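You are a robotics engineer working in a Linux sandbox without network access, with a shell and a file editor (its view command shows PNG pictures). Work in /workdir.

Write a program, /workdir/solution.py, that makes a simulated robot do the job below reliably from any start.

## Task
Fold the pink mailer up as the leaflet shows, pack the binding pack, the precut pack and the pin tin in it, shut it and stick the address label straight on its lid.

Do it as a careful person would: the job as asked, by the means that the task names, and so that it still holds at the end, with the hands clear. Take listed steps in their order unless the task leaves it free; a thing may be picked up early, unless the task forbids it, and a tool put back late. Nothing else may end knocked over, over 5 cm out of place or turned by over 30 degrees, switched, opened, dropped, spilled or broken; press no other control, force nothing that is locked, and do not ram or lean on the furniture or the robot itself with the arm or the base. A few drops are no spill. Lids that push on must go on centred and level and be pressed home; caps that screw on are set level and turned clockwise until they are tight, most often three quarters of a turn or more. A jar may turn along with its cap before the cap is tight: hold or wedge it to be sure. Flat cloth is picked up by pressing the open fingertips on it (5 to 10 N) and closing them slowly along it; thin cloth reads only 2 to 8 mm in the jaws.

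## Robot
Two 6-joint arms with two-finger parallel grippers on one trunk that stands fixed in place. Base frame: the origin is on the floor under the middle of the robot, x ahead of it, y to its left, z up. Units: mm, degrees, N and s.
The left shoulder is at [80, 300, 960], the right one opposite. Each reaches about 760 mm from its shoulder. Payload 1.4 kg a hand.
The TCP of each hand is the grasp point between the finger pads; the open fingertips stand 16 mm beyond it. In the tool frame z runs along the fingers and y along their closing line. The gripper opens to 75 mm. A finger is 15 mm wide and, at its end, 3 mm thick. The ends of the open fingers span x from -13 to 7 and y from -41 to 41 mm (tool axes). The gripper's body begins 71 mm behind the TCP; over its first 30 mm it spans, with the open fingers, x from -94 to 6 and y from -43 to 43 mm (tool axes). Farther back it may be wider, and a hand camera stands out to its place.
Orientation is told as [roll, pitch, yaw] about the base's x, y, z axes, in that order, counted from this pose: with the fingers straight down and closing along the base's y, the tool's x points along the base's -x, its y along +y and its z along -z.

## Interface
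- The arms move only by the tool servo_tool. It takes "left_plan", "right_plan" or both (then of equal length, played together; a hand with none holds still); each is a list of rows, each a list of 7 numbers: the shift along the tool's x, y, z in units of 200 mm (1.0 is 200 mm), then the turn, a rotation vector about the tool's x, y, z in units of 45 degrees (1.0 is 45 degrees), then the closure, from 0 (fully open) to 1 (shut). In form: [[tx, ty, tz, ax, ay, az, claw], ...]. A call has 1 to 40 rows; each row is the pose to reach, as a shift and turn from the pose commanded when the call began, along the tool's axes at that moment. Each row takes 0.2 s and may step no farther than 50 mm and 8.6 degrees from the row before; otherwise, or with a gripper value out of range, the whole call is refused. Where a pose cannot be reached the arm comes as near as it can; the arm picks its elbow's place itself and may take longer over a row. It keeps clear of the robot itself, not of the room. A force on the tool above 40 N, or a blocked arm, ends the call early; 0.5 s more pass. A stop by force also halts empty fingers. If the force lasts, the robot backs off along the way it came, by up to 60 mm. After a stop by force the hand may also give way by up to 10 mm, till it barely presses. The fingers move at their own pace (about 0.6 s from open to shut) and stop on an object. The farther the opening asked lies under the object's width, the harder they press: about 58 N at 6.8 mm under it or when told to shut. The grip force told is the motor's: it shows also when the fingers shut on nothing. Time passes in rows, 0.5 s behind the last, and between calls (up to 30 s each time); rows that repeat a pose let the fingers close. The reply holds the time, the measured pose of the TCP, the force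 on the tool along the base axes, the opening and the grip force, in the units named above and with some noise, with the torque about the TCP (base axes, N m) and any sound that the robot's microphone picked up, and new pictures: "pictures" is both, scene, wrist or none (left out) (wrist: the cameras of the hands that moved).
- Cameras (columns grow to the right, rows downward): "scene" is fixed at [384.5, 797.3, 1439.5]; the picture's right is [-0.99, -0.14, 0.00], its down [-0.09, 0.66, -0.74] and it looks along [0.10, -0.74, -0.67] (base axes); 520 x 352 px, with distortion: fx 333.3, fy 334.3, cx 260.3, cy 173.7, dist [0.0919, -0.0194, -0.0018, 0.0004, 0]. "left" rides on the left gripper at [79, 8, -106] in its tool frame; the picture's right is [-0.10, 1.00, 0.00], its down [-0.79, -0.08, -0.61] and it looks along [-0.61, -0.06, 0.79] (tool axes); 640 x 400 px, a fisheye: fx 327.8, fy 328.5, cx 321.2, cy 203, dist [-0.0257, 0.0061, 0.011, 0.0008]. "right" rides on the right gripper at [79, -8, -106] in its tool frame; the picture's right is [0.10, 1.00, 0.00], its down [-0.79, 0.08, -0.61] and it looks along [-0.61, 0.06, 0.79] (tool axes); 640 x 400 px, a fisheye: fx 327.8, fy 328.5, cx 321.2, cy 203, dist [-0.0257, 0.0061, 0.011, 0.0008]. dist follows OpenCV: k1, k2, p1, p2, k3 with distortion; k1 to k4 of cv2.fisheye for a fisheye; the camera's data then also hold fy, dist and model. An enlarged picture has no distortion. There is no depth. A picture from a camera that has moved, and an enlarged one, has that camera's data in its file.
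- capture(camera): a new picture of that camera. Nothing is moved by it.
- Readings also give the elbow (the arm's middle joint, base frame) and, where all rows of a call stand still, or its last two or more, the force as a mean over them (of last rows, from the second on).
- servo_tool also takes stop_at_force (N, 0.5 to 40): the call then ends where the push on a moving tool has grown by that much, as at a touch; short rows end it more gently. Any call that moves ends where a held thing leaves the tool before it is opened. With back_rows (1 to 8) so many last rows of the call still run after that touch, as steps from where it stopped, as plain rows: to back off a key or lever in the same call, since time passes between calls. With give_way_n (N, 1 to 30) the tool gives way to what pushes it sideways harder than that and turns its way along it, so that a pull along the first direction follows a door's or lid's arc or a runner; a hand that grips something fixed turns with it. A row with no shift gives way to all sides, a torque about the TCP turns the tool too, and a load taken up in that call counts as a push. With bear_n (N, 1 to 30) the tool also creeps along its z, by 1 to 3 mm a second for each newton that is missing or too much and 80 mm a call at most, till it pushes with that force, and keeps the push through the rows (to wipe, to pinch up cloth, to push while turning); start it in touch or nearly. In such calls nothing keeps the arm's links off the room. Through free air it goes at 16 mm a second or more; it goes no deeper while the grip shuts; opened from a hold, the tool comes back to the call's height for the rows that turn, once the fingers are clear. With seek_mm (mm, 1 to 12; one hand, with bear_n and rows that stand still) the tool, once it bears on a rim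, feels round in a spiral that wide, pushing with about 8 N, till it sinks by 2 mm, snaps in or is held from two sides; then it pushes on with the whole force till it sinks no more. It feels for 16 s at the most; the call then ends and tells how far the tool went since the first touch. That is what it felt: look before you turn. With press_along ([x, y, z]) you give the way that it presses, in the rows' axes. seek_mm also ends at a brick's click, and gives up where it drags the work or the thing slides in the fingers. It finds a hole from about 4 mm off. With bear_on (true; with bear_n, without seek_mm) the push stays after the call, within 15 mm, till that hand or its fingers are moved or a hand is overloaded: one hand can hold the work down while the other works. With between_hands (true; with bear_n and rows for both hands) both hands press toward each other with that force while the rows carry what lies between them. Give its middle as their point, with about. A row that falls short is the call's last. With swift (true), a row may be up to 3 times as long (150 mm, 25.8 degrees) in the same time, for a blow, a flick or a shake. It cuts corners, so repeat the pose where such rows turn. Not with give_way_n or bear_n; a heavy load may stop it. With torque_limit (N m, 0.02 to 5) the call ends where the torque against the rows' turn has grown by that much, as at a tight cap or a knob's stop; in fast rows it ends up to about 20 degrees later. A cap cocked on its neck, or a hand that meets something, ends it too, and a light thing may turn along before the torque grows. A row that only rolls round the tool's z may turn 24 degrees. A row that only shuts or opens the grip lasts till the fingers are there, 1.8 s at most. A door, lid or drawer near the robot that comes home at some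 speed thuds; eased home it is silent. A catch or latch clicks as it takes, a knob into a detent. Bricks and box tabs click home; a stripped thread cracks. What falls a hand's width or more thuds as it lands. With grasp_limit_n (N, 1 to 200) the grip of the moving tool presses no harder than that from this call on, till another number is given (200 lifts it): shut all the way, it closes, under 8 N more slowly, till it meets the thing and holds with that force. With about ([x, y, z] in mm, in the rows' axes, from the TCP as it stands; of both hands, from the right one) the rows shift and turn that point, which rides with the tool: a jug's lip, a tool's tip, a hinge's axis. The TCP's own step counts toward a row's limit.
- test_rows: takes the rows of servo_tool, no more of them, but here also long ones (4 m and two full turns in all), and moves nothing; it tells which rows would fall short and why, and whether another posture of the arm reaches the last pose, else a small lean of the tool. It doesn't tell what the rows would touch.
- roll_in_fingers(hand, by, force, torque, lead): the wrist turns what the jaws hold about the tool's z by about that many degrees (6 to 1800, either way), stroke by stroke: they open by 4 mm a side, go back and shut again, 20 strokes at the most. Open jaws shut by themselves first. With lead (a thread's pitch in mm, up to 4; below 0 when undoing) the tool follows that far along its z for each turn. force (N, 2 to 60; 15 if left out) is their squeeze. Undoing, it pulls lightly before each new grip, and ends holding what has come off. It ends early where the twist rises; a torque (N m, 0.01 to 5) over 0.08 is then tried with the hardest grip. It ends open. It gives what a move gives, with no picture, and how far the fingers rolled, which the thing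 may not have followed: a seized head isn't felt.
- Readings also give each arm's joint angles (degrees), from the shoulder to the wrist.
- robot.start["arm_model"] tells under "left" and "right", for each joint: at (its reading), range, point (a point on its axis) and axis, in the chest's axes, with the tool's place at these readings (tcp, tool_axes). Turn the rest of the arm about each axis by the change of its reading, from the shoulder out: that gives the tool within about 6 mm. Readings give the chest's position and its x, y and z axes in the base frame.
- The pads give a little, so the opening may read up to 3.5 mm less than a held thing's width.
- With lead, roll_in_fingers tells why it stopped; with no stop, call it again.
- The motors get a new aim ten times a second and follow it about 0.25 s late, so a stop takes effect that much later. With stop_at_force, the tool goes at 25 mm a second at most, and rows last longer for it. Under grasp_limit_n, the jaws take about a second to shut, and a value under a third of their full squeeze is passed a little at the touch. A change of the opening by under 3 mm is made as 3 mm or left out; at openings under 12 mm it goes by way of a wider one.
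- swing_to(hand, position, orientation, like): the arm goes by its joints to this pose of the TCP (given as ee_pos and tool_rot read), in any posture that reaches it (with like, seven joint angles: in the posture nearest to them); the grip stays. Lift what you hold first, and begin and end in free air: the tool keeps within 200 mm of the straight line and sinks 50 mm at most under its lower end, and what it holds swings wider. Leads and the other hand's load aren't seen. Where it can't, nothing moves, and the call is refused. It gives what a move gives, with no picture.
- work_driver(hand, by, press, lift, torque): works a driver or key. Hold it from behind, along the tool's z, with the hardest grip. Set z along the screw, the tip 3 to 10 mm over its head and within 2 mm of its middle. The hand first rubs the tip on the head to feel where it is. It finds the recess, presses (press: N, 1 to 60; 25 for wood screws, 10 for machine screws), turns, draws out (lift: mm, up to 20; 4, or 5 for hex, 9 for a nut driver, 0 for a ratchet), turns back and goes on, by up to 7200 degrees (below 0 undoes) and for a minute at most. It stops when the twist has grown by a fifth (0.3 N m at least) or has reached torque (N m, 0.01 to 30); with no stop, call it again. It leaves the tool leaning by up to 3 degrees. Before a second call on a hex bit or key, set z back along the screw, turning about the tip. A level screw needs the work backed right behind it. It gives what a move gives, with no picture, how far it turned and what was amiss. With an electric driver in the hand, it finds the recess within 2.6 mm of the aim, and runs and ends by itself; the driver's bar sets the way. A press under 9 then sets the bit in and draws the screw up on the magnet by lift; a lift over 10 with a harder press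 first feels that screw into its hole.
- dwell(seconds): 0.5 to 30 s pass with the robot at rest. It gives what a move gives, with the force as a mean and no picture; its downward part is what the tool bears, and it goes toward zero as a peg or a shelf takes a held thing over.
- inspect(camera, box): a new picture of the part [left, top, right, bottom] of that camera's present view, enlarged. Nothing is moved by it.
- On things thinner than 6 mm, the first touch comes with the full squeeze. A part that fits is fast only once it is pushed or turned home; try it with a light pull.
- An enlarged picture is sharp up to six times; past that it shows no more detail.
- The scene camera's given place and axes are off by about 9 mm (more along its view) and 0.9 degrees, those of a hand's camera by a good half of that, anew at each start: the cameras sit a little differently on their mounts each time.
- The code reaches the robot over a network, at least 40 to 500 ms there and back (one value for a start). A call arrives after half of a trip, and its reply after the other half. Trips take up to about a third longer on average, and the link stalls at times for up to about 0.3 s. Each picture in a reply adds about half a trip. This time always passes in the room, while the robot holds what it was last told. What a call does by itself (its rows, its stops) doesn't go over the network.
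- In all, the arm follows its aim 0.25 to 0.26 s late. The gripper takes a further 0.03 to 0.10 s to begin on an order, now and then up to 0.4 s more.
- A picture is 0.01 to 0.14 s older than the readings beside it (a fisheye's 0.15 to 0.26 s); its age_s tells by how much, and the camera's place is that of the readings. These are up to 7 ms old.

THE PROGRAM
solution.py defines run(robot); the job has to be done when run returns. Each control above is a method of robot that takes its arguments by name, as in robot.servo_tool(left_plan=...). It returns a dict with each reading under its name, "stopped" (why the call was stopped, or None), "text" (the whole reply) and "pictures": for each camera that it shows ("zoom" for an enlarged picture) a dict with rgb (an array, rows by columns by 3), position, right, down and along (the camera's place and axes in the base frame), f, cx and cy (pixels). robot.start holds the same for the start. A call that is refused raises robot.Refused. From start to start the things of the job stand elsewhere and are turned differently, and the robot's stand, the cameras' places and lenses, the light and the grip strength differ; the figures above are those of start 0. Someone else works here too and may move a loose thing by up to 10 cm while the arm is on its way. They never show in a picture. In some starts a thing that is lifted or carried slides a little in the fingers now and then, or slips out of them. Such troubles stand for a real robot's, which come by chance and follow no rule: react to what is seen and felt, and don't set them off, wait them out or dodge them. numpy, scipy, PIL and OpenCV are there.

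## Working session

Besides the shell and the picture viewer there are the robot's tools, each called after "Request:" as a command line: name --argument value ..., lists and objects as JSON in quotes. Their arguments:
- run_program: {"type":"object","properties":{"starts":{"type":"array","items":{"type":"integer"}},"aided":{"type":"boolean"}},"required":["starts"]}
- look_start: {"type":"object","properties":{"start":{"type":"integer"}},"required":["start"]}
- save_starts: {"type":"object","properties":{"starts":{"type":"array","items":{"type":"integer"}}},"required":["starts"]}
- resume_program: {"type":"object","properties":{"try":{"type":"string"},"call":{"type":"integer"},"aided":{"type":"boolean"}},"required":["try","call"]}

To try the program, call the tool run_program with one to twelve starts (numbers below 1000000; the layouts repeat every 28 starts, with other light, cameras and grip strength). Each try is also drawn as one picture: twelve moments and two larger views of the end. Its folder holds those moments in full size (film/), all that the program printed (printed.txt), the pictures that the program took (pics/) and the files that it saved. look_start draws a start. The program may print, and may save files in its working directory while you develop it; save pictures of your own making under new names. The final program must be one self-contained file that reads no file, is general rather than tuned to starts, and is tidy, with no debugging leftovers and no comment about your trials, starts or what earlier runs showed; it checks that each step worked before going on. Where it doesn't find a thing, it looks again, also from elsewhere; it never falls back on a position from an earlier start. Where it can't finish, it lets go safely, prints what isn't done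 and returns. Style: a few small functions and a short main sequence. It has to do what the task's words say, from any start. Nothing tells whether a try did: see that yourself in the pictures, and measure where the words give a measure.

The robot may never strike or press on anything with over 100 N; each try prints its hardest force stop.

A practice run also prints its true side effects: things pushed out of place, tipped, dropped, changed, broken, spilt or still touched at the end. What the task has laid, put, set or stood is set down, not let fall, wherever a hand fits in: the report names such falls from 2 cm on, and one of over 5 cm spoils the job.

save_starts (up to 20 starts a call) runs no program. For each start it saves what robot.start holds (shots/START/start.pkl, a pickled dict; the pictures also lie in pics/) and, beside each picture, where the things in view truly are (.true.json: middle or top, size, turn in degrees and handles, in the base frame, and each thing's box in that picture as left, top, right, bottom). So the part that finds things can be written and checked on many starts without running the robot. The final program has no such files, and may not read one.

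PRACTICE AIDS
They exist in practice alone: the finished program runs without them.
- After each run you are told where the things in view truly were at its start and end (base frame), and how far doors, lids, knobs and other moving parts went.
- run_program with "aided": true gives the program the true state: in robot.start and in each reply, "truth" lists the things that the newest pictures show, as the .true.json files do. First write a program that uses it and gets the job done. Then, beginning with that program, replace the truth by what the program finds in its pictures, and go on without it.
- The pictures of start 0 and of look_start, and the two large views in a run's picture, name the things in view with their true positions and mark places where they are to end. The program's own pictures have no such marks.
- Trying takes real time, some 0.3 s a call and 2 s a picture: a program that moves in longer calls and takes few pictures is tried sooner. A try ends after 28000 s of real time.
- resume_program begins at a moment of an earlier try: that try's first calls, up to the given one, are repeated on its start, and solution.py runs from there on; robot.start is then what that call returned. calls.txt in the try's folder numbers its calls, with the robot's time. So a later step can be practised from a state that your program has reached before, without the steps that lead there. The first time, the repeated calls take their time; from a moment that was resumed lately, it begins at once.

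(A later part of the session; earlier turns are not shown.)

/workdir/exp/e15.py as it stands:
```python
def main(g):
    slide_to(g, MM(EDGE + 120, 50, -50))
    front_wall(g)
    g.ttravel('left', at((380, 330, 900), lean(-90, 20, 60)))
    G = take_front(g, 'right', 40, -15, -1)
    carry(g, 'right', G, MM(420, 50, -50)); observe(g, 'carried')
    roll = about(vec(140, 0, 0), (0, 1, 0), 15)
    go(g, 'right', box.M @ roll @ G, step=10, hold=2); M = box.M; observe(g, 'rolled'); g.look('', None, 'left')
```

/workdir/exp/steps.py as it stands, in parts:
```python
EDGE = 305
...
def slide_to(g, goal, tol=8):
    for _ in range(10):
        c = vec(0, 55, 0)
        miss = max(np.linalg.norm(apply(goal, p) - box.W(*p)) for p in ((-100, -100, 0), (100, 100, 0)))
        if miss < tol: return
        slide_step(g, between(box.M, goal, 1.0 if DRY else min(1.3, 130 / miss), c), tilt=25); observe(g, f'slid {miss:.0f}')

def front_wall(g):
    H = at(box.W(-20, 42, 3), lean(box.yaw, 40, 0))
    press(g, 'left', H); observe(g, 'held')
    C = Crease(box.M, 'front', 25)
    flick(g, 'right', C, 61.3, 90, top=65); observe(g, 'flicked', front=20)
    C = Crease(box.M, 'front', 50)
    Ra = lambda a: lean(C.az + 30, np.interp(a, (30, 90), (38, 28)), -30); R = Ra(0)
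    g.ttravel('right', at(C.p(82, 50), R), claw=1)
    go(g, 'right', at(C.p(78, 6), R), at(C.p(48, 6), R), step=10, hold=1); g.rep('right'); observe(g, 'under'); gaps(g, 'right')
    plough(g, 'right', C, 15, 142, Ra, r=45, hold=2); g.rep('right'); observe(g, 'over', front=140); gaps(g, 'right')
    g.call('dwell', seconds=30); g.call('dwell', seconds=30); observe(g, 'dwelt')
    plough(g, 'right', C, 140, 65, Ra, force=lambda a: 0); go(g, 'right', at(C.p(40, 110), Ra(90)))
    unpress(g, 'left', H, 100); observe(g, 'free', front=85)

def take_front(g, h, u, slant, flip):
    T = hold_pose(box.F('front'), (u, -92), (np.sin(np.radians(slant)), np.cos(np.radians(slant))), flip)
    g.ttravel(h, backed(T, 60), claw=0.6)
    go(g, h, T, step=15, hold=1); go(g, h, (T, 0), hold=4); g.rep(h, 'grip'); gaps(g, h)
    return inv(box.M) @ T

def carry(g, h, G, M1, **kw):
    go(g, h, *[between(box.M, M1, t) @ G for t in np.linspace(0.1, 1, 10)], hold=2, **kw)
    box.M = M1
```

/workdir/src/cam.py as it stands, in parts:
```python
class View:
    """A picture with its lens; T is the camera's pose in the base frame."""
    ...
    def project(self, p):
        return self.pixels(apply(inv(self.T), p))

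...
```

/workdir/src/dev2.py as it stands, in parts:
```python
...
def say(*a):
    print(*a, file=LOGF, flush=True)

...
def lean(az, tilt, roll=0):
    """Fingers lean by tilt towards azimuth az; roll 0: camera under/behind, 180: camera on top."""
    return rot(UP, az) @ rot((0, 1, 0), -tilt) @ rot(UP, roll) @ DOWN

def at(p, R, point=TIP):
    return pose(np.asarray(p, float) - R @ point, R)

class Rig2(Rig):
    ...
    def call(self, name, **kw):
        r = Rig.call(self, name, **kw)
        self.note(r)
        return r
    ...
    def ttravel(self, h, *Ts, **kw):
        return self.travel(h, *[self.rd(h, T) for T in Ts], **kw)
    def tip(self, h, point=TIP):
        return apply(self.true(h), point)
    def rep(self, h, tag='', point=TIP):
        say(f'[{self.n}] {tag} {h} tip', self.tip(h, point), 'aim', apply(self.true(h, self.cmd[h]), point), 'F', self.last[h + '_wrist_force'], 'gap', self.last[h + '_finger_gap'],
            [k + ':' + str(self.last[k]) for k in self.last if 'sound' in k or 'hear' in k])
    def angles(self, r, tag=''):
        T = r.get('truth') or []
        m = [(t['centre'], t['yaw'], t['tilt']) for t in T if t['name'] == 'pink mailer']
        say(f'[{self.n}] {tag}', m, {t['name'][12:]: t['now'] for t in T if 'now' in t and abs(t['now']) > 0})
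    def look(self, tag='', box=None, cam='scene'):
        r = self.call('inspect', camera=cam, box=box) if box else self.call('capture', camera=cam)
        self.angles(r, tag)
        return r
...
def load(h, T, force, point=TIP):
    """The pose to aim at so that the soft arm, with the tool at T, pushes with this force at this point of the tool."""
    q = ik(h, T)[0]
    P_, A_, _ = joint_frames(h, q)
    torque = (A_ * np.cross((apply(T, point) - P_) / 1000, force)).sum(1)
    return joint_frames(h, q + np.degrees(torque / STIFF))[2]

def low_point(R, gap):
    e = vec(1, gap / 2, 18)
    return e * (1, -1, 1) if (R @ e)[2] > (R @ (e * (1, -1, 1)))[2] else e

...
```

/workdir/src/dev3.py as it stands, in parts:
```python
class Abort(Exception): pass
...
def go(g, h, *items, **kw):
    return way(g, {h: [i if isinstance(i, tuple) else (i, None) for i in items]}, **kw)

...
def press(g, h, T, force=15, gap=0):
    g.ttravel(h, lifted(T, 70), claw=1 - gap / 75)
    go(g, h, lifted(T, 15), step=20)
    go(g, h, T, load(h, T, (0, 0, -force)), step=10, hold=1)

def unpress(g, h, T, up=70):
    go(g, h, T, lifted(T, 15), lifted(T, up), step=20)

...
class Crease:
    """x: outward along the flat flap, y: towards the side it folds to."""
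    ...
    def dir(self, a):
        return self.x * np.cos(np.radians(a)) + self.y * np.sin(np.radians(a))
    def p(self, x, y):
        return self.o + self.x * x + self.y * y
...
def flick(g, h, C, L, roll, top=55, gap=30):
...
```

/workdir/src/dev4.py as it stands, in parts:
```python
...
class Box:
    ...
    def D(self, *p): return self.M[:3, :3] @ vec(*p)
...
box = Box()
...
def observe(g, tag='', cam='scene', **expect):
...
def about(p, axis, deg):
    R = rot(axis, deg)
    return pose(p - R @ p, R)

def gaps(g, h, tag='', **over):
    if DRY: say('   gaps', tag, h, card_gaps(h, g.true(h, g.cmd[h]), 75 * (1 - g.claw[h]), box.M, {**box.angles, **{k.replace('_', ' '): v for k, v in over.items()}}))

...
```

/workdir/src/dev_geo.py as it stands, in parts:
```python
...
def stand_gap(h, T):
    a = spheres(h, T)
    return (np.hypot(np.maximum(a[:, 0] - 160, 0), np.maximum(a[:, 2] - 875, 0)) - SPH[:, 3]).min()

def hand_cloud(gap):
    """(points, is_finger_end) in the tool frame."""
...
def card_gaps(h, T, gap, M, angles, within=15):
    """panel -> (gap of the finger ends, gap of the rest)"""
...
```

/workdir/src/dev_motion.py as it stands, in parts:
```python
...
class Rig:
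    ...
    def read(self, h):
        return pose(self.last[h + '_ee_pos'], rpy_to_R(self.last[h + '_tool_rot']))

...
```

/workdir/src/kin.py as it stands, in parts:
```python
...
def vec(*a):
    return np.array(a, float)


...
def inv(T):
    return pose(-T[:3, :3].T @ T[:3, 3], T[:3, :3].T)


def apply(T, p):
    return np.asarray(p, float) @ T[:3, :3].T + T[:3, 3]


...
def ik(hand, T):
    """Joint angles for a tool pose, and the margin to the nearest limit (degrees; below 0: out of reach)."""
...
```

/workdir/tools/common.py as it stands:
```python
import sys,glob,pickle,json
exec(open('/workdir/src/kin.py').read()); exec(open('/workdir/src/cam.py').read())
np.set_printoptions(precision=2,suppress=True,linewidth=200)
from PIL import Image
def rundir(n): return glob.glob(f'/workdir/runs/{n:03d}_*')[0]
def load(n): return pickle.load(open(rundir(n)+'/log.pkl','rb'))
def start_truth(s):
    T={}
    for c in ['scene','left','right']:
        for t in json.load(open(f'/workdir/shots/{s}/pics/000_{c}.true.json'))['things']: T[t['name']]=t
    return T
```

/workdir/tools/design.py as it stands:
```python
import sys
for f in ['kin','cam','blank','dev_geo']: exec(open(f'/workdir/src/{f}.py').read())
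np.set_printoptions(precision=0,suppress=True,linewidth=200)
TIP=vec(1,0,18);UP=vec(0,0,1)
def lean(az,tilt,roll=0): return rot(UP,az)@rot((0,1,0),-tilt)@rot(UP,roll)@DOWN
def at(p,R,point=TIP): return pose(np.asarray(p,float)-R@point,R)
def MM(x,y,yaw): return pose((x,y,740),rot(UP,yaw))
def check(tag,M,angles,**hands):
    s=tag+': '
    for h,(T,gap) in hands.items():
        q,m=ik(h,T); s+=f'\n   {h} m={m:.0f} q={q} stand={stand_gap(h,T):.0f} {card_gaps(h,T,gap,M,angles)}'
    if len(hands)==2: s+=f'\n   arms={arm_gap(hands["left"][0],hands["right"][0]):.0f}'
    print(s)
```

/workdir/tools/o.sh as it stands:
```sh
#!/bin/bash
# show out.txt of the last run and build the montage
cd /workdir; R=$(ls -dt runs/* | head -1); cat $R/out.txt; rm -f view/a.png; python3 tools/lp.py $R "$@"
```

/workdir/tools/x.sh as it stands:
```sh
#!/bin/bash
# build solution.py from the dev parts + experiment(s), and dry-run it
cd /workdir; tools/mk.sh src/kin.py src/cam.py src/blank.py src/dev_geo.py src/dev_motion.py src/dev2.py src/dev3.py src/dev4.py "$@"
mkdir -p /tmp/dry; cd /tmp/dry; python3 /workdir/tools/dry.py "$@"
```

View /workdir/view/a.png

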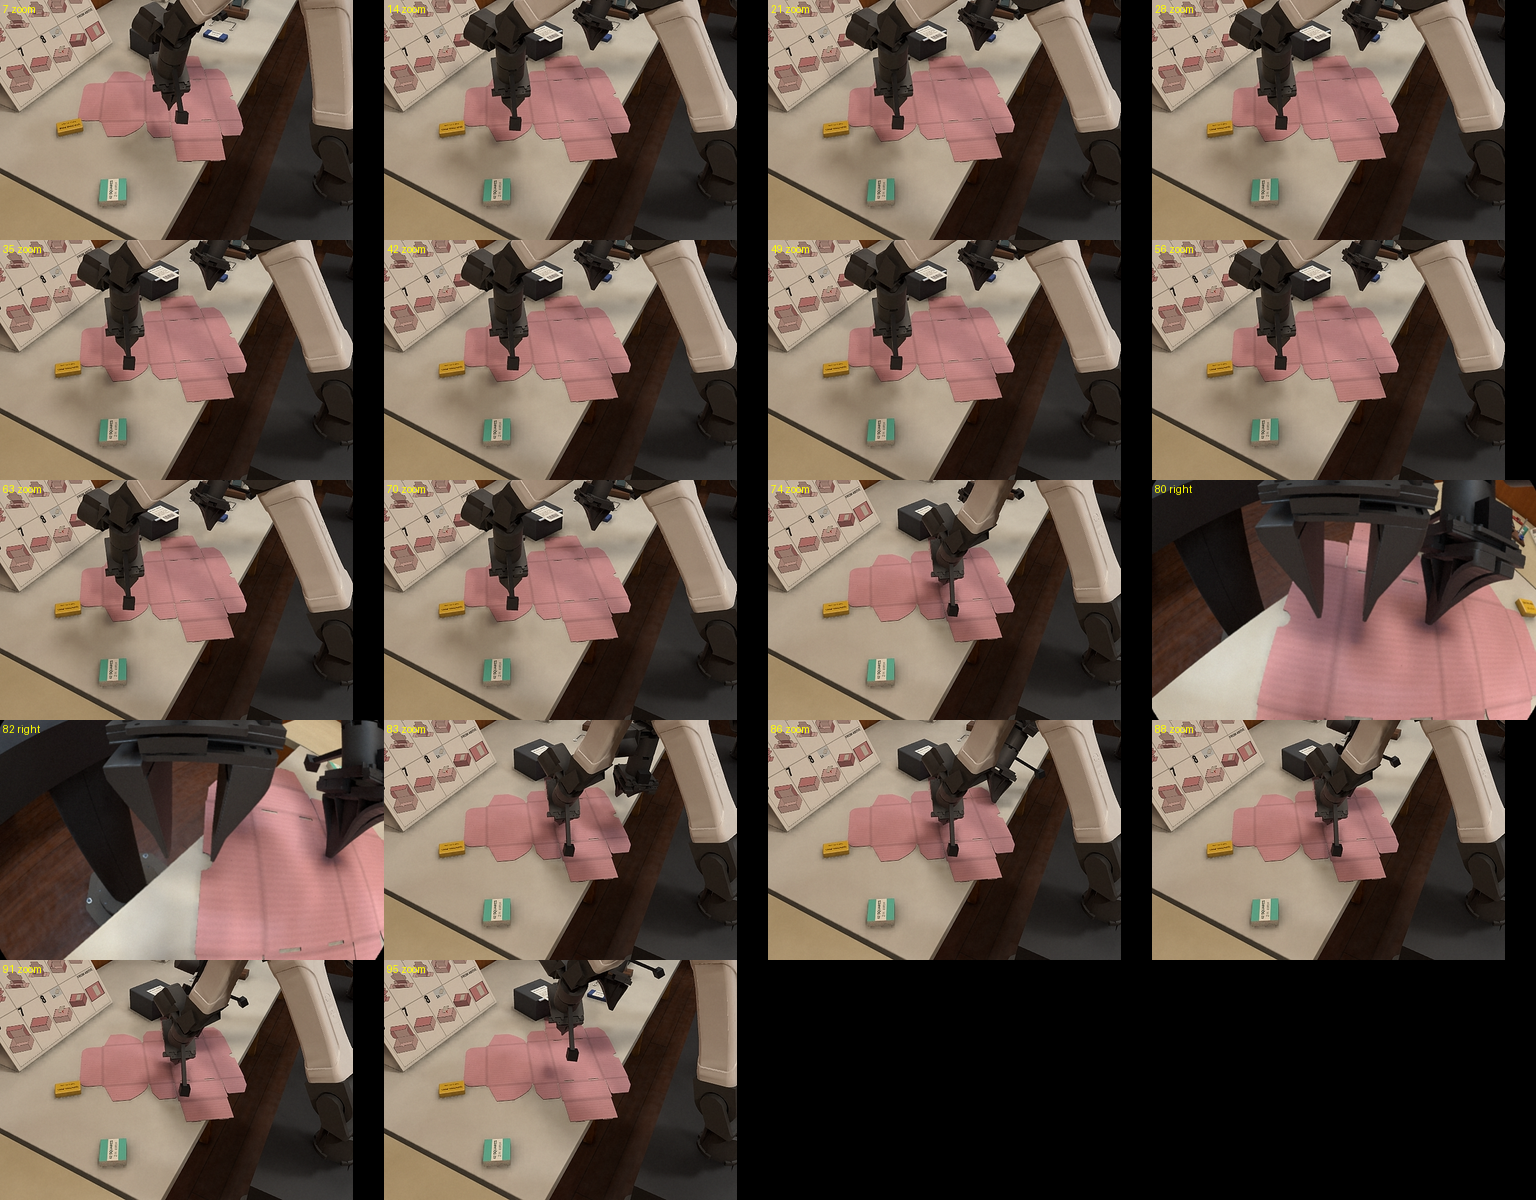

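```bash
cd /workdir
python3 - <<'E'
s=open('/workdir/exp/steps.py').read()
s=s.replace("def front_wall(g):",'''def flick(g, h, C, L, roll, graze, top=65, gap=30, N=5):
    R = lean(C.az, 7, roll); e = low_point(R, gap)
    A = lambda p: at(p, R, e)
    arc = lambda a, N, f: load(h, A(C.arc(a, L, 1)), -N * C.dir(a) + f * C.dir(a + 90), e)
    g.ttravel(h, A(C.p(L + 8, 70) + graze), claw=1 - gap / 75)
    go(g, h, A(C.p(L + 8, 14) + graze), step=20)
    go(g, h, load(h, A(C.p(L + 8, -1) + graze), (0, 0, -2.5), e), step=8, hold=1); g.rep(h, 'landed', e); say('   local', apply(inv(box.M), g.tip(h, e)))
    go(g, h, load(h, A(C.p(L - 14, -1)), (0, 0, -2.5), e), step=8, hold=1); g.rep(h, 'grazed', e); say('   local', apply(inv(box.M), g.tip(h, e)))
    go(g, h, arc(0, N, -1.5), step=8, hold=1); g.rep(h, 'pushed', e); say('   local', apply(inv(box.M), g.tip(h, e)))
    go(g, h, *[arc(a, N, 0.7) for a in range(0, top + 1, 5)]); g.rep(h, 'up', e); g.look('flick', None, h)
    go(g, h, A(C.arc(top - 12, L + 20)), A(C.p(L + 25, L * 0.7)), step=12, hold=1)

def front_wall(g):''')
s=s.replace("flick(g, 'right', C, 61.3, 90, top=65); observe(g, 'flicked', front=20)","flick(g, 'right', C, 61.3, 90, box.D(50, 0, 0)); observe(g, 'flicked', front=20)\n    if box.angles['front'] < 8: raise Abort()")
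s=s.replace("tol=8","tol=22").replace("min(1.3, 130 / miss)","min(1.2 + 10 / miss, 160 / miss)")
open('/workdir/exp/steps.py','w').write(s)
E
sed -i 's/MM(EDGE + 120, 50, -50)/MM(EDGE + 110, 30, -50)/' exp/e15.py
tools/x.sh exp/steps.py exp/e15.py
```

```text
  spots [-115.   86.    2.] [124.   0.   2.]
   local [  72.8 -133.4   -5.3]
   local [  23.6 -111.5   -5.7]
   local [ 21.5 -85.6   9.8]
   gaps  right {'front': (0, 8), 'table': (2, 25)}
   gaps  right {'front': (0, 23)}
   gaps  right {'front': (0, 0)}
```

Request:
run_program --starts '[19]' --aided true

```text
start 19: the program ran to its end; ended at 54 s after 27 calls; force stops 0; side effects: swap box is still touched; picture: runs/026_start19/film.png
truly, at the start (base frame, mm): pink mailer middle [411.0, 90.0, 741.0], turned -89.0 degrees; binding pack middle [485.0, -311.0, 748.0], turned 176.0 degrees; pink mailer inside top [415.0, 90.0, 742.0], turned -89.0 degrees; precut pack middle [427.0, 412.0, 748.0], turned -58.0 degrees; pin tin middle [625.0, 305.0, 748.0], turned 48.0 degrees; address label middle [595.0, -123.0, 815.0], turned -109.0 degrees; pink mailer left front ear middle [321.0, 205.0, 741.0], turned to -0.0 degrees (shut 90.0, open 0.0); pink mailer right front ear middle [324.0, -28.0, 741.0], turned to -0.0 degrees (shut 90.0, open 0.0); pink mailer left outer wall middle [409.0, 214.0, 741.0], turned to -0.0 degrees (shut 90.0, open 0.0); pink mailer left wall top middle [409.0, 247.0, 741.0], turned to 0.0 degrees (shut 90.0, open 0.0); pink mailer right wall top middle [413.0, -68.0, 741.0], turned to 0.0 degrees (shut 90.0, open 0.0); pink mailer right inner wall middle [413.0, -101.0, 741.0], turned to 0.0 degrees (shut 90.0, open 0.0); pink mailer front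 wall middle [321.0, 88.0, 741.0], turned to 0.0 degrees (shut 90.0, open 0.0); pink mailer right outer wall middle [412.0, -35.0, 741.0], turned to -0.0 degrees (shut 90.0, open 0.0); pink mailer left inner wall middle [408.0, 280.0, 741.0], turned to 0.0 degrees (shut 90.0, open 0.0); pink mailer left back ear middle [497.0, 208.0, 741.0], turned to 0.0 degrees (shut 90.0, open 0.0)
truly, at the end (base frame, mm): pink mailer middle [410.0, 35.0, 741.0], turned -52.0 degrees; binding pack middle [485.0, -311.0, 748.0], turned 176.0 degrees; pink mailer inside top [413.0, 37.0, 742.0], turned -52.0 degrees; precut pack middle [427.0, 412.0, 748.0], turned -58.0 degrees; pin tin middle [625.0, 305.0, 748.0], turned 48.0 degrees; address label middle [595.0, -123.0, 815.0], turned -109.0 degrees; pink mailer back wall middle [481.0, 90.0, 741.0], turned to 0.0 degrees (shut 90.0, open 0.0); pink mailer front wall middle [339.0, -19.0, 741.0], turned to 0.4 degrees (shut 90.0, open 0.0); pink mailer left back ear middle [409.0, 181.0, 741.0], turned to 0.0 degrees (shut 90.0, open 0.0); pink mailer left outer wall middle [334.0, 134.0, 741.0], turned to 0.0 degrees (shut 90.0, open 0.0); pink mailer right front ear middle [412.0, -111.0, 741.0], turned to -0.0 degrees (shut 90.0, open 0.0); pink mailer left wall top middle [314.0, 160.0, 741.0], turned to 0.0 degrees (shut 90.0, open 0.0); pink mailer lid middle [551.0, 143.0, 741.0], turned to -0.0 degrees (shut 90.0, open 0.0); pink mailer right back ear middle [551.0, -4.0, 741.0], turned to 0.0 degrees (shut 90.0, open 0.0); pink mailer left lid wing middle [486.0, 230.0, 741.0], turned to 0.0 degrees (shut 90.0, open 0.0); pink mailer left front ear middle [269.0, 74.0, 741.0], turned to 0.0 degrees (shut 90.0, open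 0.0)
truly, parts that move: pink mailer left front ear turns from 90 (shut) to 0 (open) degrees: -0 at the start, -0 to -0 on the way, 0 at the end; pink mailer right front ear turns from 90 (shut) to 0 (open) degrees: -0 at the start, -0 to -0 on the way, -0 at the end; pink mailer left outer wall turns from 90 (shut) to 0 (open) degrees: -0 at the start, -0 to -0 on the way, 0 at the end; pink mailer left wall top turns from 90 (shut) to 0 (open) degrees: 0 at the start, 0 to 0 on the way, 0 at the end; pink mailer right wall top turns from 90 (shut) to 0 (open) degrees: 0 at the start, 0 to 0.1 on the way, 0.1 at the end; pink mailer right inner wall turns from 90 (shut) to 0 (open) degrees: 0 at the start, 0 to 0 on the way, -0 at the end; pink mailer front wall turns from 90 (shut) to 0 (open) degrees: 0 at the start, 0 to 0.4 on the way, 0.4 at the end; pink mailer right outer wall turns from 90 (shut) to 0 (open) degrees: -0 at the start, -0 to -0 on the way, 0 at the end
```

```bash
cd /workdir && tools/o.sh 4 0.5 | grep -v spots
```

```text
[7] slid 150 [418, 40, 741] -57 tilt 0 
[14] slid 28 [410, 35, 741] -52 tilt 0 
[18] held [410, 35, 741] -52 tilt 0 
[21] landed right tip [ 351.8 -104.6  739.3] aim [ 350.  -104.8  734.9] F [-0.5, -0.8, 4.2] gap 30.0 []
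   local [  74.2 -131.8   -0.7]
[22] grazed right tip [341.3 -71.4 739.6] aim [336.9 -52.5 734.4] F [-0.1, -2.9, 3.0] gap 30.0 []
   local [  41.5 -119.6   -0.4]
[23] pushed right tip [340.5 -62.4 739.8] aim [355.1 -34.6 749.7] F [-0.2, -2.4, -0.5] gap 30.4 []
   local [  33.9 -114.7   -0.2]
[24] up right tip [363.1 -28.4 792.2] aim [363.6 -28.8 790.9] F [-1.5, -0.9, 0.1] gap 30.0 []
[25] flick [([410.0, 35.0, 741.0], -52.0, 0)] {'front wall': 0.4}
[27] flicked [410, 35, 741] -52 tilt 0 
ABORT
5 (1280, 400)
```

```bash
cd /workdir && cat > exp/e17.py <<'E'
RESUME = (26, 23)
def main(g):
    h = 'right'; L = 61.3
    C = Crease(box.M, 'front', 25)
    R = lean(C.az, 7, 90); e = low_point(R, 30)
    A = lambda p: at(p, R, e)
    arc = lambda a, N, f: load(h, A(C.arc(a, L, 1)), -N * C.dir(a) + f * C.dir(a + 90), e)
    Z = [200, 130, 440, 280]
    g.look('', Z, h)
    for a, N, f in ((0, 7, -1.5), (0, 7, 0), (0, 7, 0.7), (3, 7, 0.7), (6, 7, 0.7), (10, 7, 0.7), (15, 7, 0.7)):
        go(g, h, arc(a, N, f), step=5, hold=3); g.rep(h, str((a, N, f)), e); say('   local', apply(inv(box.M), g.tip(h, e))); g.look('', Z, h)
E
tools/x.sh exp/steps.py exp/e17.py >/dev/null
```

```text
(no output)
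```

Request:
resume_program --try "026_start19" --call 23 --aided true

```text
start 19: the program ran to its end; ended at 60 s after 15 calls; force stops 0; side effects: swap box is still touched; picture: runs/027_start19/film.png
truly, at the start (base frame, mm): pink mailer middle [411.0, 90.0, 741.0], turned -89.0 degrees; binding pack middle [485.0, -311.0, 748.0], turned 176.0 degrees; pink mailer inside top [415.0, 90.0, 742.0], turned -89.0 degrees; precut pack middle [427.0, 412.0, 748.0], turned -58.0 degrees; pin tin middle [625.0, 305.0, 748.0], turned 48.0 degrees; address label middle [595.0, -123.0, 815.0], turned -109.0 degrees; pink mailer left front ear middle [321.0, 205.0, 741.0], turned to -0.0 degrees (shut 90.0, open 0.0); pink mailer right front ear middle [324.0, -28.0, 741.0], turned to -0.0 degrees (shut 90.0, open 0.0); pink mailer left outer wall middle [409.0, 214.0, 741.0], turned to -0.0 degrees (shut 90.0, open 0.0); pink mailer left wall top middle [409.0, 247.0, 741.0], turned to 0.0 degrees (shut 90.0, open 0.0); pink mailer right wall top middle [413.0, -68.0, 741.0], turned to 0.0 degrees (shut 90.0, open 0.0); pink mailer right inner wall middle [413.0, -101.0, 741.0], turned to 0.0 degrees (shut 90.0, open 0.0); pink mailer front wall middle [321.0, 88.0, 741.0], turned to 0.0 degrees (shut 90.0, open 0.0); pink mailer right outer wall middle [412.0, -35.0, 741.0], turned to -0.0 degrees (shut 90.0, open 0.0); pink mailer left inner wall middle [408.0, 280.0, 741.0], turned to 0.0 degrees (shut 90.0, open 0.0); pink mailer left back ear middle [497.0, 208.0, 741.0], turned to 0.0 degrees (shut 90.0, open 0.0)
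truly, at the end (base frame, mm): pink mailer middle [410.0, 35.0, 741.0], turned -53.0 degrees; binding pack middle [485.0, -311.0, 748.0], turned 176.0 degrees; pink mailer inside top [413.0, 37.0, 742.0], turned -53.0 degrees; precut pack middle [427.0, 412.0, 748.0], turned -58.0 degrees; pin tin middle [625.0, 305.0, 748.0], turned 48.0 degrees; address label middle [595.0, -123.0, 815.0], turned -109.0 degrees; pink mailer back wall middle [481.0, 90.0, 741.0], turned to 0.0 degrees (shut 90.0, open 0.0); pink mailer front wall middle [339.0, -19.0, 741.0], turned to 0.0 degrees (shut 90.0, open 0.0); pink mailer left back ear middle [409.0, 181.0, 741.0], turned to 0.0 degrees (shut 90.0, open 0.0); pink mailer left outer wall middle [334.0, 134.0, 741.0], turned to 0.0 degrees (shut 90.0, open 0.0); pink mailer right front ear middle [412.0, -111.0, 741.0], turned to -0.0 degrees (shut 90.0, open 0.0); pink mailer right outer wall middle [486.0, -64.0, 741.0], turned to 0.0 degrees (shut 90.0, open 0.0); pink mailer left wall top middle [314.0, 160.0, 741.0], turned to 0.0 degrees (shut 90.0, open 0.0); pink mailer lid middle [551.0, 143.0, 741.0], turned to -0.0 degrees (shut 90.0, open 0.0); pink mailer left front ear middle [269.0, 74.0, 741.0], turned to 0.0 degrees (shut 90.0, open 0.0); pink mailer right back ear middle [551.0, -4.0, 741.0], turned to 0.0 degrees (shut 90.0, open 0.0)
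truly, parts that move: pink mailer left front ear turns from 90 (shut) to 0 (open) degrees: -0 at the start, -0 to -0 on the way, 0 at the end; pink mailer right front ear turns from 90 (shut) to 0 (open) degrees: -0 at the start, -0 to -0 on the way, -0 at the end; pink mailer left outer wall turns from 90 (shut) to 0 (open) degrees: -0 at the start, -0 to -0 on the way, 0 at the end; pink mailer left wall top turns from 90 (shut) to 0 (open) degrees: 0 at the start, 0 to 0 on the way, 0 at the end; pink mailer right wall top turns from 90 (shut) to 0 (open) degrees: 0 at the start, 0 to 0.1 on the way, 0.1 at the end; pink mailer right inner wall turns from 90 (shut) to 0 (open) degrees: 0 at the start, 0 to 0 on the way, -0 at the end; pink mailer front wall turns from 90 (shut) to 0 (open) degrees: 0 at the start, 0 to 8.2 on the way, 0 at the end; pink mailer right outer wall turns from 90 (shut) to 0 (open) degrees: -0 at the start, -0 to -0 on the way, 0 at the end
```

```bash
cd /workdir && tools/o.sh 4 0.55 | grep -v spots
```

```text
[24]  [([410.0, 35.0, 741.0], -52.0, 0)] {'front wall': 0.1}
[25] (0, 7, -1.5) right tip [340.4 -61.6 740.5] aim [365.8 -24.7 756.1] F [-2.0, -4.3, -1.3] gap 30.4 []
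   local [  33.3 -114.3    0.5]
[26]  [([410.0, 35.0, 741.0], -52.0, 0)] {'front wall': 0.5}
[27] (0, 7, 0) right tip [340.6 -61.5 741.5] aim [368.7 -23.3 759.8] F [-2.7, -2.8, -0.5] gap 30.4 []
   local [  33.3 -114.1    1.5]
[28]  [([410.0, 35.0, 741.0], -52.0, 0)] {'front wall': 1.5}
[29] (0, 7, 0.7) right tip [340.9 -61.4 743. ] aim [370.  -22.7 761.5] F [-2.6, -3.2, 0.3] gap 30.4 []
   local [  33.4 -113.8    3. ]
[30]  [([410.0, 35.0, 741.0], -52.0, 0)] {'front wall': 3.0}
[31] (3, 7, 0.7) right tip [341.  -61.4 746. ] aim [369.3 -23.1 763.8] F [-2.3, -3.1, -1.3] gap 30.4 []
   local [  33.5 -113.8    6. ]
[32]  [([410.0, 35.0, 741.0], -53.0, 0)] {'front wall': 6.0}
[33] (6, 7, 0.7) right tip [341.  -61.  748.4] aim [368.6 -23.4 766.1] F [-3.2, -4.7, -2.8] gap 30.4 []
   local [  33.2 -113.4    8.4]
[34]  [([410.0, 35.0, 741.0], -53.0, 0)] {'front wall': 8.2}
[35] (10, 7, 0.7) right tip [364.6 -31.9 763.5] aim [367.8 -23.9 768.9] F [1.4, 0.9, -0.5] gap 30.0 []
   local [ 24.8 -76.9  23.5]
[36]  [([410.0, 35.0, 741.0], -53.0, 0)] {}
[37] (15, 7, 0.7) right tip [366.2 -28.5 768.8] aim [366.8 -24.5 772.2] F [0.2, -0.3, -0.9] gap 30.0 []
   local [ 23.1 -73.6  28.8]
[38]  [([410.0, 35.0, 741.0], -53.0, 0)] {}
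8 (880, 440)
```

View /workdir/view/a.png

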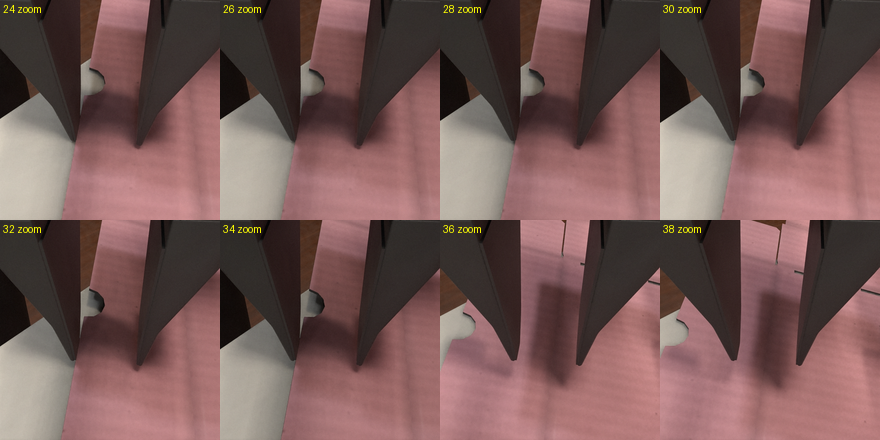

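```bash
cd /workdir
python3 - <<'E'
exec(open('/workdir/tools/common.py').read())
ims=[]
for s,c in ((1,'scene'),(9,'scene'),(26,'scene'),(1,'left'),(9,'right'),(26,'left')):
    st=pickle.load(open(f'shots/{s}/start.pkl','rb')); v=View(st['pictures'][c]); im=cv2.convertScaleAbs(v.rgb,alpha=1.6,beta=10)
    for z in (740,875):
        for x in (60,160):
            p=v.project(np.array([[x,y,z] for y in range(-400,401,50)],float))
            for q in p: cv2.circle(im,tuple(np.clip(q,-999,999).astype(int)),1,(255,255,0) if z==740 else (0,255,255),-1)
    ims.append(cv2.resize(im,(520,340)))
cv2.imwrite('view/a.png',np.vstack([np.hstack(ims[:3]),np.hstack(ims[3:])])[...,::-1])
E
cat exp/e10.py | head -40
```

```text
import re
def rows_for(g, h, Ts, claw):
    return [[float(v) for v in (*(inv(g.cmd[h]) @ T)[:3, 3] / 200, *rotvec((inv(g.cmd[h]) @ T)[:3, :3]) / 45, claw)] for T in Ts]

def run(robot):
    g = Rig2(robot, 19)
    rng = np.random.default_rng(1)
    out = []
    try:
        g.travel('right', P(330, -200, 950), claw=1)
        g.travel('left', P(330, 250, 950), claw=1)
        while len(out) < 500:
            c = vec(rng.uniform(300, 450), rng.uniform(-60, 60), rng.uniform(760, 860))
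            A = at(c, lean(41 + rng.uniform(-110, 110), rng.uniform(0, 55), rng.uniform(-180, 180)))
            Rl = lean(-41 + rng.uniform(-110, 110), rng.uniform(0, 55), rng.uniform(-180, 180))
            if ik('right', A)[1] < 5: continue
            e = c + rng.normal(size=3) * (50, 10, 35)
            d = rot(UP, rng.uniform(-50, 60)) @ vec(0, 1, 0)
            L = [at(e + d * s, Rl) for s in np.arange(240, -30, -7.0)]
            if min(ik('left', T)[1] for T in L[:32]) < 5: continue
            cl = float(rng.choice([0, 1]))
            try:
                r = robot.test_rows(left_plan=rows_for(g, 'left', L, cl), right_plan=rows_for(g, 'right', [A] * len(L), cl))
            except robot.Refused as x:
                say('refused', x); continue
            out.append(('pair', A, L, cl, r['text']))
        while len(out) < 750:
            Rl = lean(-41 + rng.uniform(-70, 90), rng.uniform(0, 60), rng.uniform(-180, 180))
            c = vec(380, rng.uniform(-80, 350), rng.uniform(742, 860))
            L = [at(c - (s, 0, 0), Rl) for s in np.arange(0, 270, 7.0)]
            if min(ik('left', T)[1] for T in L[:20]) < 3: continue
            try:
                r = robot.test_rows(left_plan=rows_for(g, 'left', L, 1), right_plan=rows_for(g, 'right', [P(330, -420, 950)] * len(L), 1))
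            except robot.Refused as x:
                say('refused', x); continue
            out.append(('body', None, L, 1, r['text']))
    finally:
        pickle.dump(out, open('probe.pkl', 'wb'))
```

View /workdir/view/a.png

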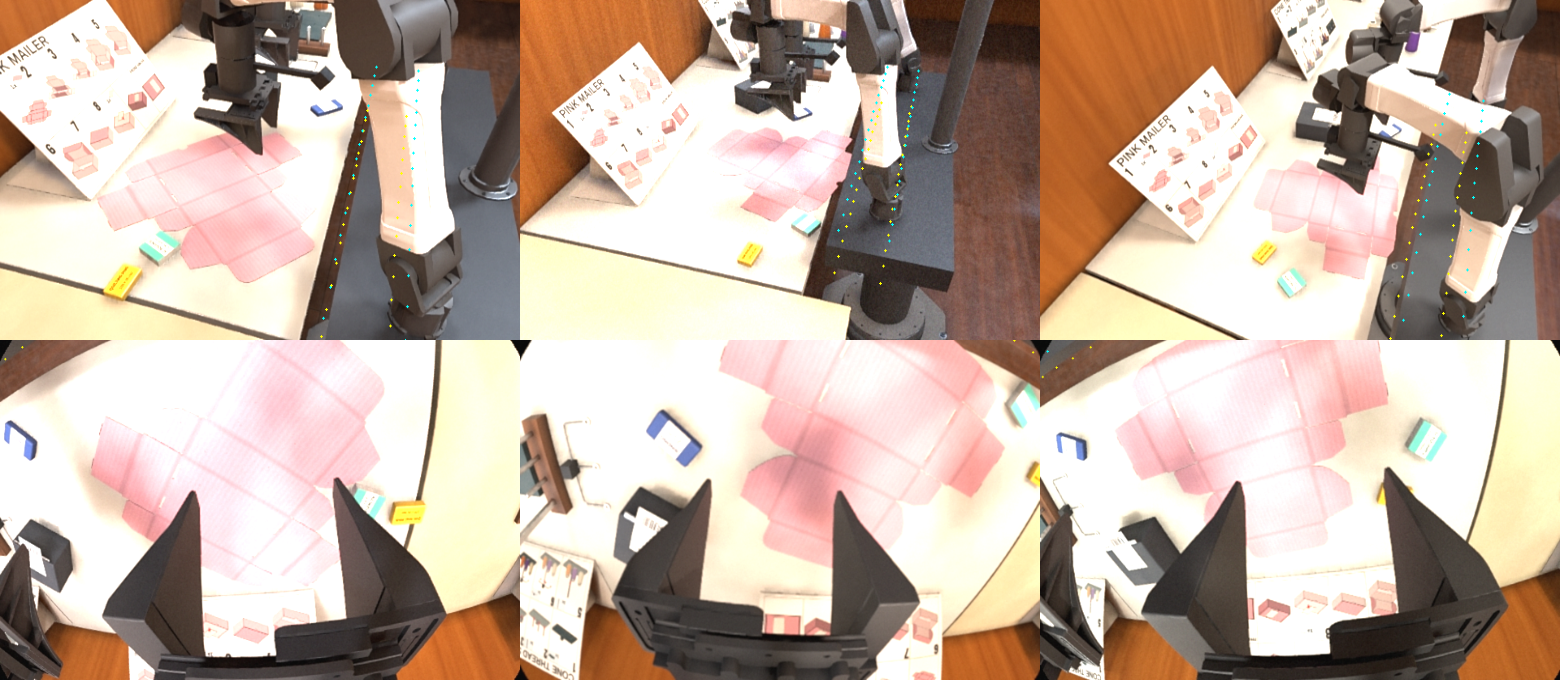

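```bash
cd /workdir && cat > /tmp/d1.py <<'E'
exec(open('/workdir/tools/design.py').read())
import itertools
res=[]
pts,end=hand_cloud(0)
for yaw,az,tilt,roll in itertools.product((-45,-35,-25),range(85,131,10),(30,38,46,54),range(-180,180,20)):
    sc=[]
    R=lean(az,tilt,roll)
    for edge,yc in ((190,60),(370,30)):
        M=MM(edge+88,yc,yaw)
        u=(edge-14-apply(M,(0,-101,0))[0])/M[0,0]
        T=at(apply(M,(u,-101,-15)),R)
        m=ik('right',T)[1]
        if m<3: sc=None;break
        w=apply(T,pts); tb=np.hypot(np.maximum(edge-w[:,0],0),np.maximum(w[:,2]-740,0)).min()
        l=apply(inv(M),w)
        # how far inside the card's edge the shaft is at card level, and the body's clearance to the wall at 0..45 deg
        near=np.abs(l[:,2]-1)<4; depth=-101-l[near,1].max(); umin=l[near,0].min()
        T2=at(apply(M,(u+10,-58.5-45*np.cos(.8),45*np.sin(.8))),R)
        cg=card_gaps('right',T2,0,M,{'front':50},40)
        sc.append((m,stand_gap('right',T),tb,depth,min(v[1] for v in cg.values()),u))
    if sc is None: continue
    m=np.min(sc,0); res.append((round(min(m[0],m[1],m[2]+3,m[3]+8,m[4]+8),1),yaw,az,tilt,roll,m))
res.sort(key=lambda r:-r[0])
for r in res[:14]: print(r)
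E
python3 /tmp/d1.py
```

```text
(np.float64(3.0), -35, 115, 46, -180, array([  6.,   4.,   0.,  -2.,   0., -54.]))
(np.float64(3.0), -35, 115, 54, -180, array([  6.,   7.,   0.,  -0.,  -4., -54.]))
(np.float64(3.0), -25, 115, 46, -180, array([  9.,   4.,   0.,  -1.,   3., -65.]))
(np.float64(3.0), -25, 115, 54, -180, array([ 10.,   7.,   0.,   2.,  -4., -65.]))
(np.float64(3.0), -25, 125, 38, -180, array([ 21.,   7.,   0.,  -3.,   0., -65.]))
(np.float64(3.0), -25, 125, 46, -180, array([ 24.,  12.,   0.,  -2.,   0., -65.]))
(np.float64(3.0), -25, 125, 46, 160, array([  3.,  11.,   0.,  -2.,   2., -65.]))
(np.float64(3.0), -25, 125, 54, -180, array([ 28.,  12.,   0.,  -0.,  -4., -65.]))
(np.float64(2.2), -35, 125, 38, -180, array([ 18.,   7.,   0.,  -6.,   0., -54.]))
(np.float64(0.4), -35, 115, 38, -180, array([  4.,   0.,   0.,  -3.,   1., -54.]))
(np.float64(0.4), -25, 115, 38, -180, array([  7.,   0.,   0.,  -2.,   2., -65.]))
(np.float64(0.0), -35, 125, 54, 160, array([  3.,  12.,   0.,  -3.,  -8., -54.]))
(np.float64(0.0), -25, 125, 54, 160, array([  7.,  12.,   0.,  -1.,  -8., -65.]))
(np.float64(-0.2), -25, 115, 54, -20, array([ 30.,   4.,   0.,  -8.,   1., -65.]))
```

```bash
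cd /workdir
python3 - <<'E'
s=open('/workdir/exp/steps.py').read()
a=s.index('def flick'); b=s.index('def take_front')
s=s[:a]+'''def front_wall(g):
    H = at(box.W(50, 38, 3), lean(box.yaw + 175, 40, 0))
    press(g, 'right', H); observe(g, 'held')
    h = 'left'; C = Crease(box.M, 'front', -45); L = 61.3
    def W(p, tilt, gap, F=(0, 0, 0)):
        R = lean(C.az, tilt, -90); e = low_point(R, gap)
        return load(h, at(p, R, e), vec(*F), e), gap
    g.ttravel(h, W(C.p(L + 5, 70), 10, 75)[0], claw=0)
    go(g, h, W(C.p(L + 5, -9), 10, 75), step=12, hold=1); say('   local', apply(inv(box.M), g.tip(h, (1, 37.5, 18))), apply(inv(box.M), g.tip(h, (1, -37.5, 18)))); g.look('', None, h)
    def arc(a):
        tilt, gap = np.interp(a, (0, 60), (10, 18)), np.interp(a, (20, 90), (75, 30))
        e = C.arc(a, L) + 8 * lean(C.az, tilt)[:, 2] if a < 72 else C.arc(a, L - 8)
        return W(e, tilt, gap, -np.interp(a, (0, 60, 100), (3.5, 3, 1.5)) * C.dir(a) + (0.3 + a / 120) * C.dir(a + 90))
    go(g, h, W(C.p(L, -9), 10, 75, -3 * C.x), step=8, hold=1); g.look('', None, h)
    for a0, a1 in ((0, 40), (40, 80), (80, 110), (110, 140)):
        go(g, h, *[arc(a) for a in range(a0, a1 + 1, 5)], hold=1); observe(g, f'a={a1}', front=a1); g.look('', None, h); gaps(g, h)
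    g.call('dwell', seconds=30); g.call('dwell', seconds=30); observe(g, 'dwelt')
    go(g, h, *[W(C.arc(a, L - 12), 18, 30) for a in range(140, 69, -10)], W(C.arc(75, 110), 18, 30))
    unpress(g, 'right', H, 100); observe(g, 'free', front=85)

'''+s[b:]
open('/workdir/exp/steps.py','w').write(s)
E
cat > exp/e15.py <<'E'
def main(g):
    slide_to(g, MM(EDGE + 100, 50, -90), 15)
    front_wall(g)
    if box.angles['front'] < 60: raise Abort()
    g.ttravel('left', at((380, 330, 900), lean(-90, 20, 60)))
    G = take_front(g, 'right', 40, -15, -1)
    carry(g, 'right', G, MM(420, 20, -50)); observe(g, 'carried')
    roll = about(vec(140, 0, 0), (0, 1, 0), 15)
    go(g, 'right', box.M @ roll @ G, step=10, hold=2); M = box.M; observe(g, 'rolled'); g.look('', None, 'left')
E
tools/x.sh exp/steps.py exp/e15.py; sed -i 's/^def main/EDGE = 190\ndef main/' exp/e15.py; tools/x.sh exp/steps.py exp/e15.py; sed -i '/^EDGE/d' exp/e15.py;  tools/x.sh exp/steps.py exp/e15.py >/dev/null
```

```text
  spots [-124.    0.    2.] [124.   0.   2.]
   local [-45.  -50.9   4.9] [ -45.  -124.8   -8.1]
   gaps  left {'front': (1, 21)}
   gaps  left {'front': (0, 20)}
   gaps  left {'front': (0, 22)}
   gaps  left {'front': (0, 27)}
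   gaps  right {'front': (0, 0)}

  spots [-124.    0.    2.] [124.   0.   2.]
   !! [5] line [3, 33, 20] left stand 5 right stand 3
   !! [6] line [3, 33, 21] left stand 11 right stand 9
   !! [10] line [4, 42] left stand 5
   !! [11] line [4, 43] left stand -14
   local [-44.9 -50.9   4.9] [ -44.9 -124.8   -8.1]
   !! [12] line [4, 48] left stand -11
   !! [13] line [4, 50] left stand -0
   gaps  left {'front': (0, 20)}
   !! [14] line [4, 50] left stand -0
   gaps  left {'front': (0, 21)}
   !! [15] line [4, 50] left stand 14
   gaps  left {'front': (0, 23)}
   gaps  left {'front': (0, 28)}
   !! [19] line [4, 52] left stand -2
   !! [21] line [6] arms 7
   gaps  right {'front': (0, 0)}
```

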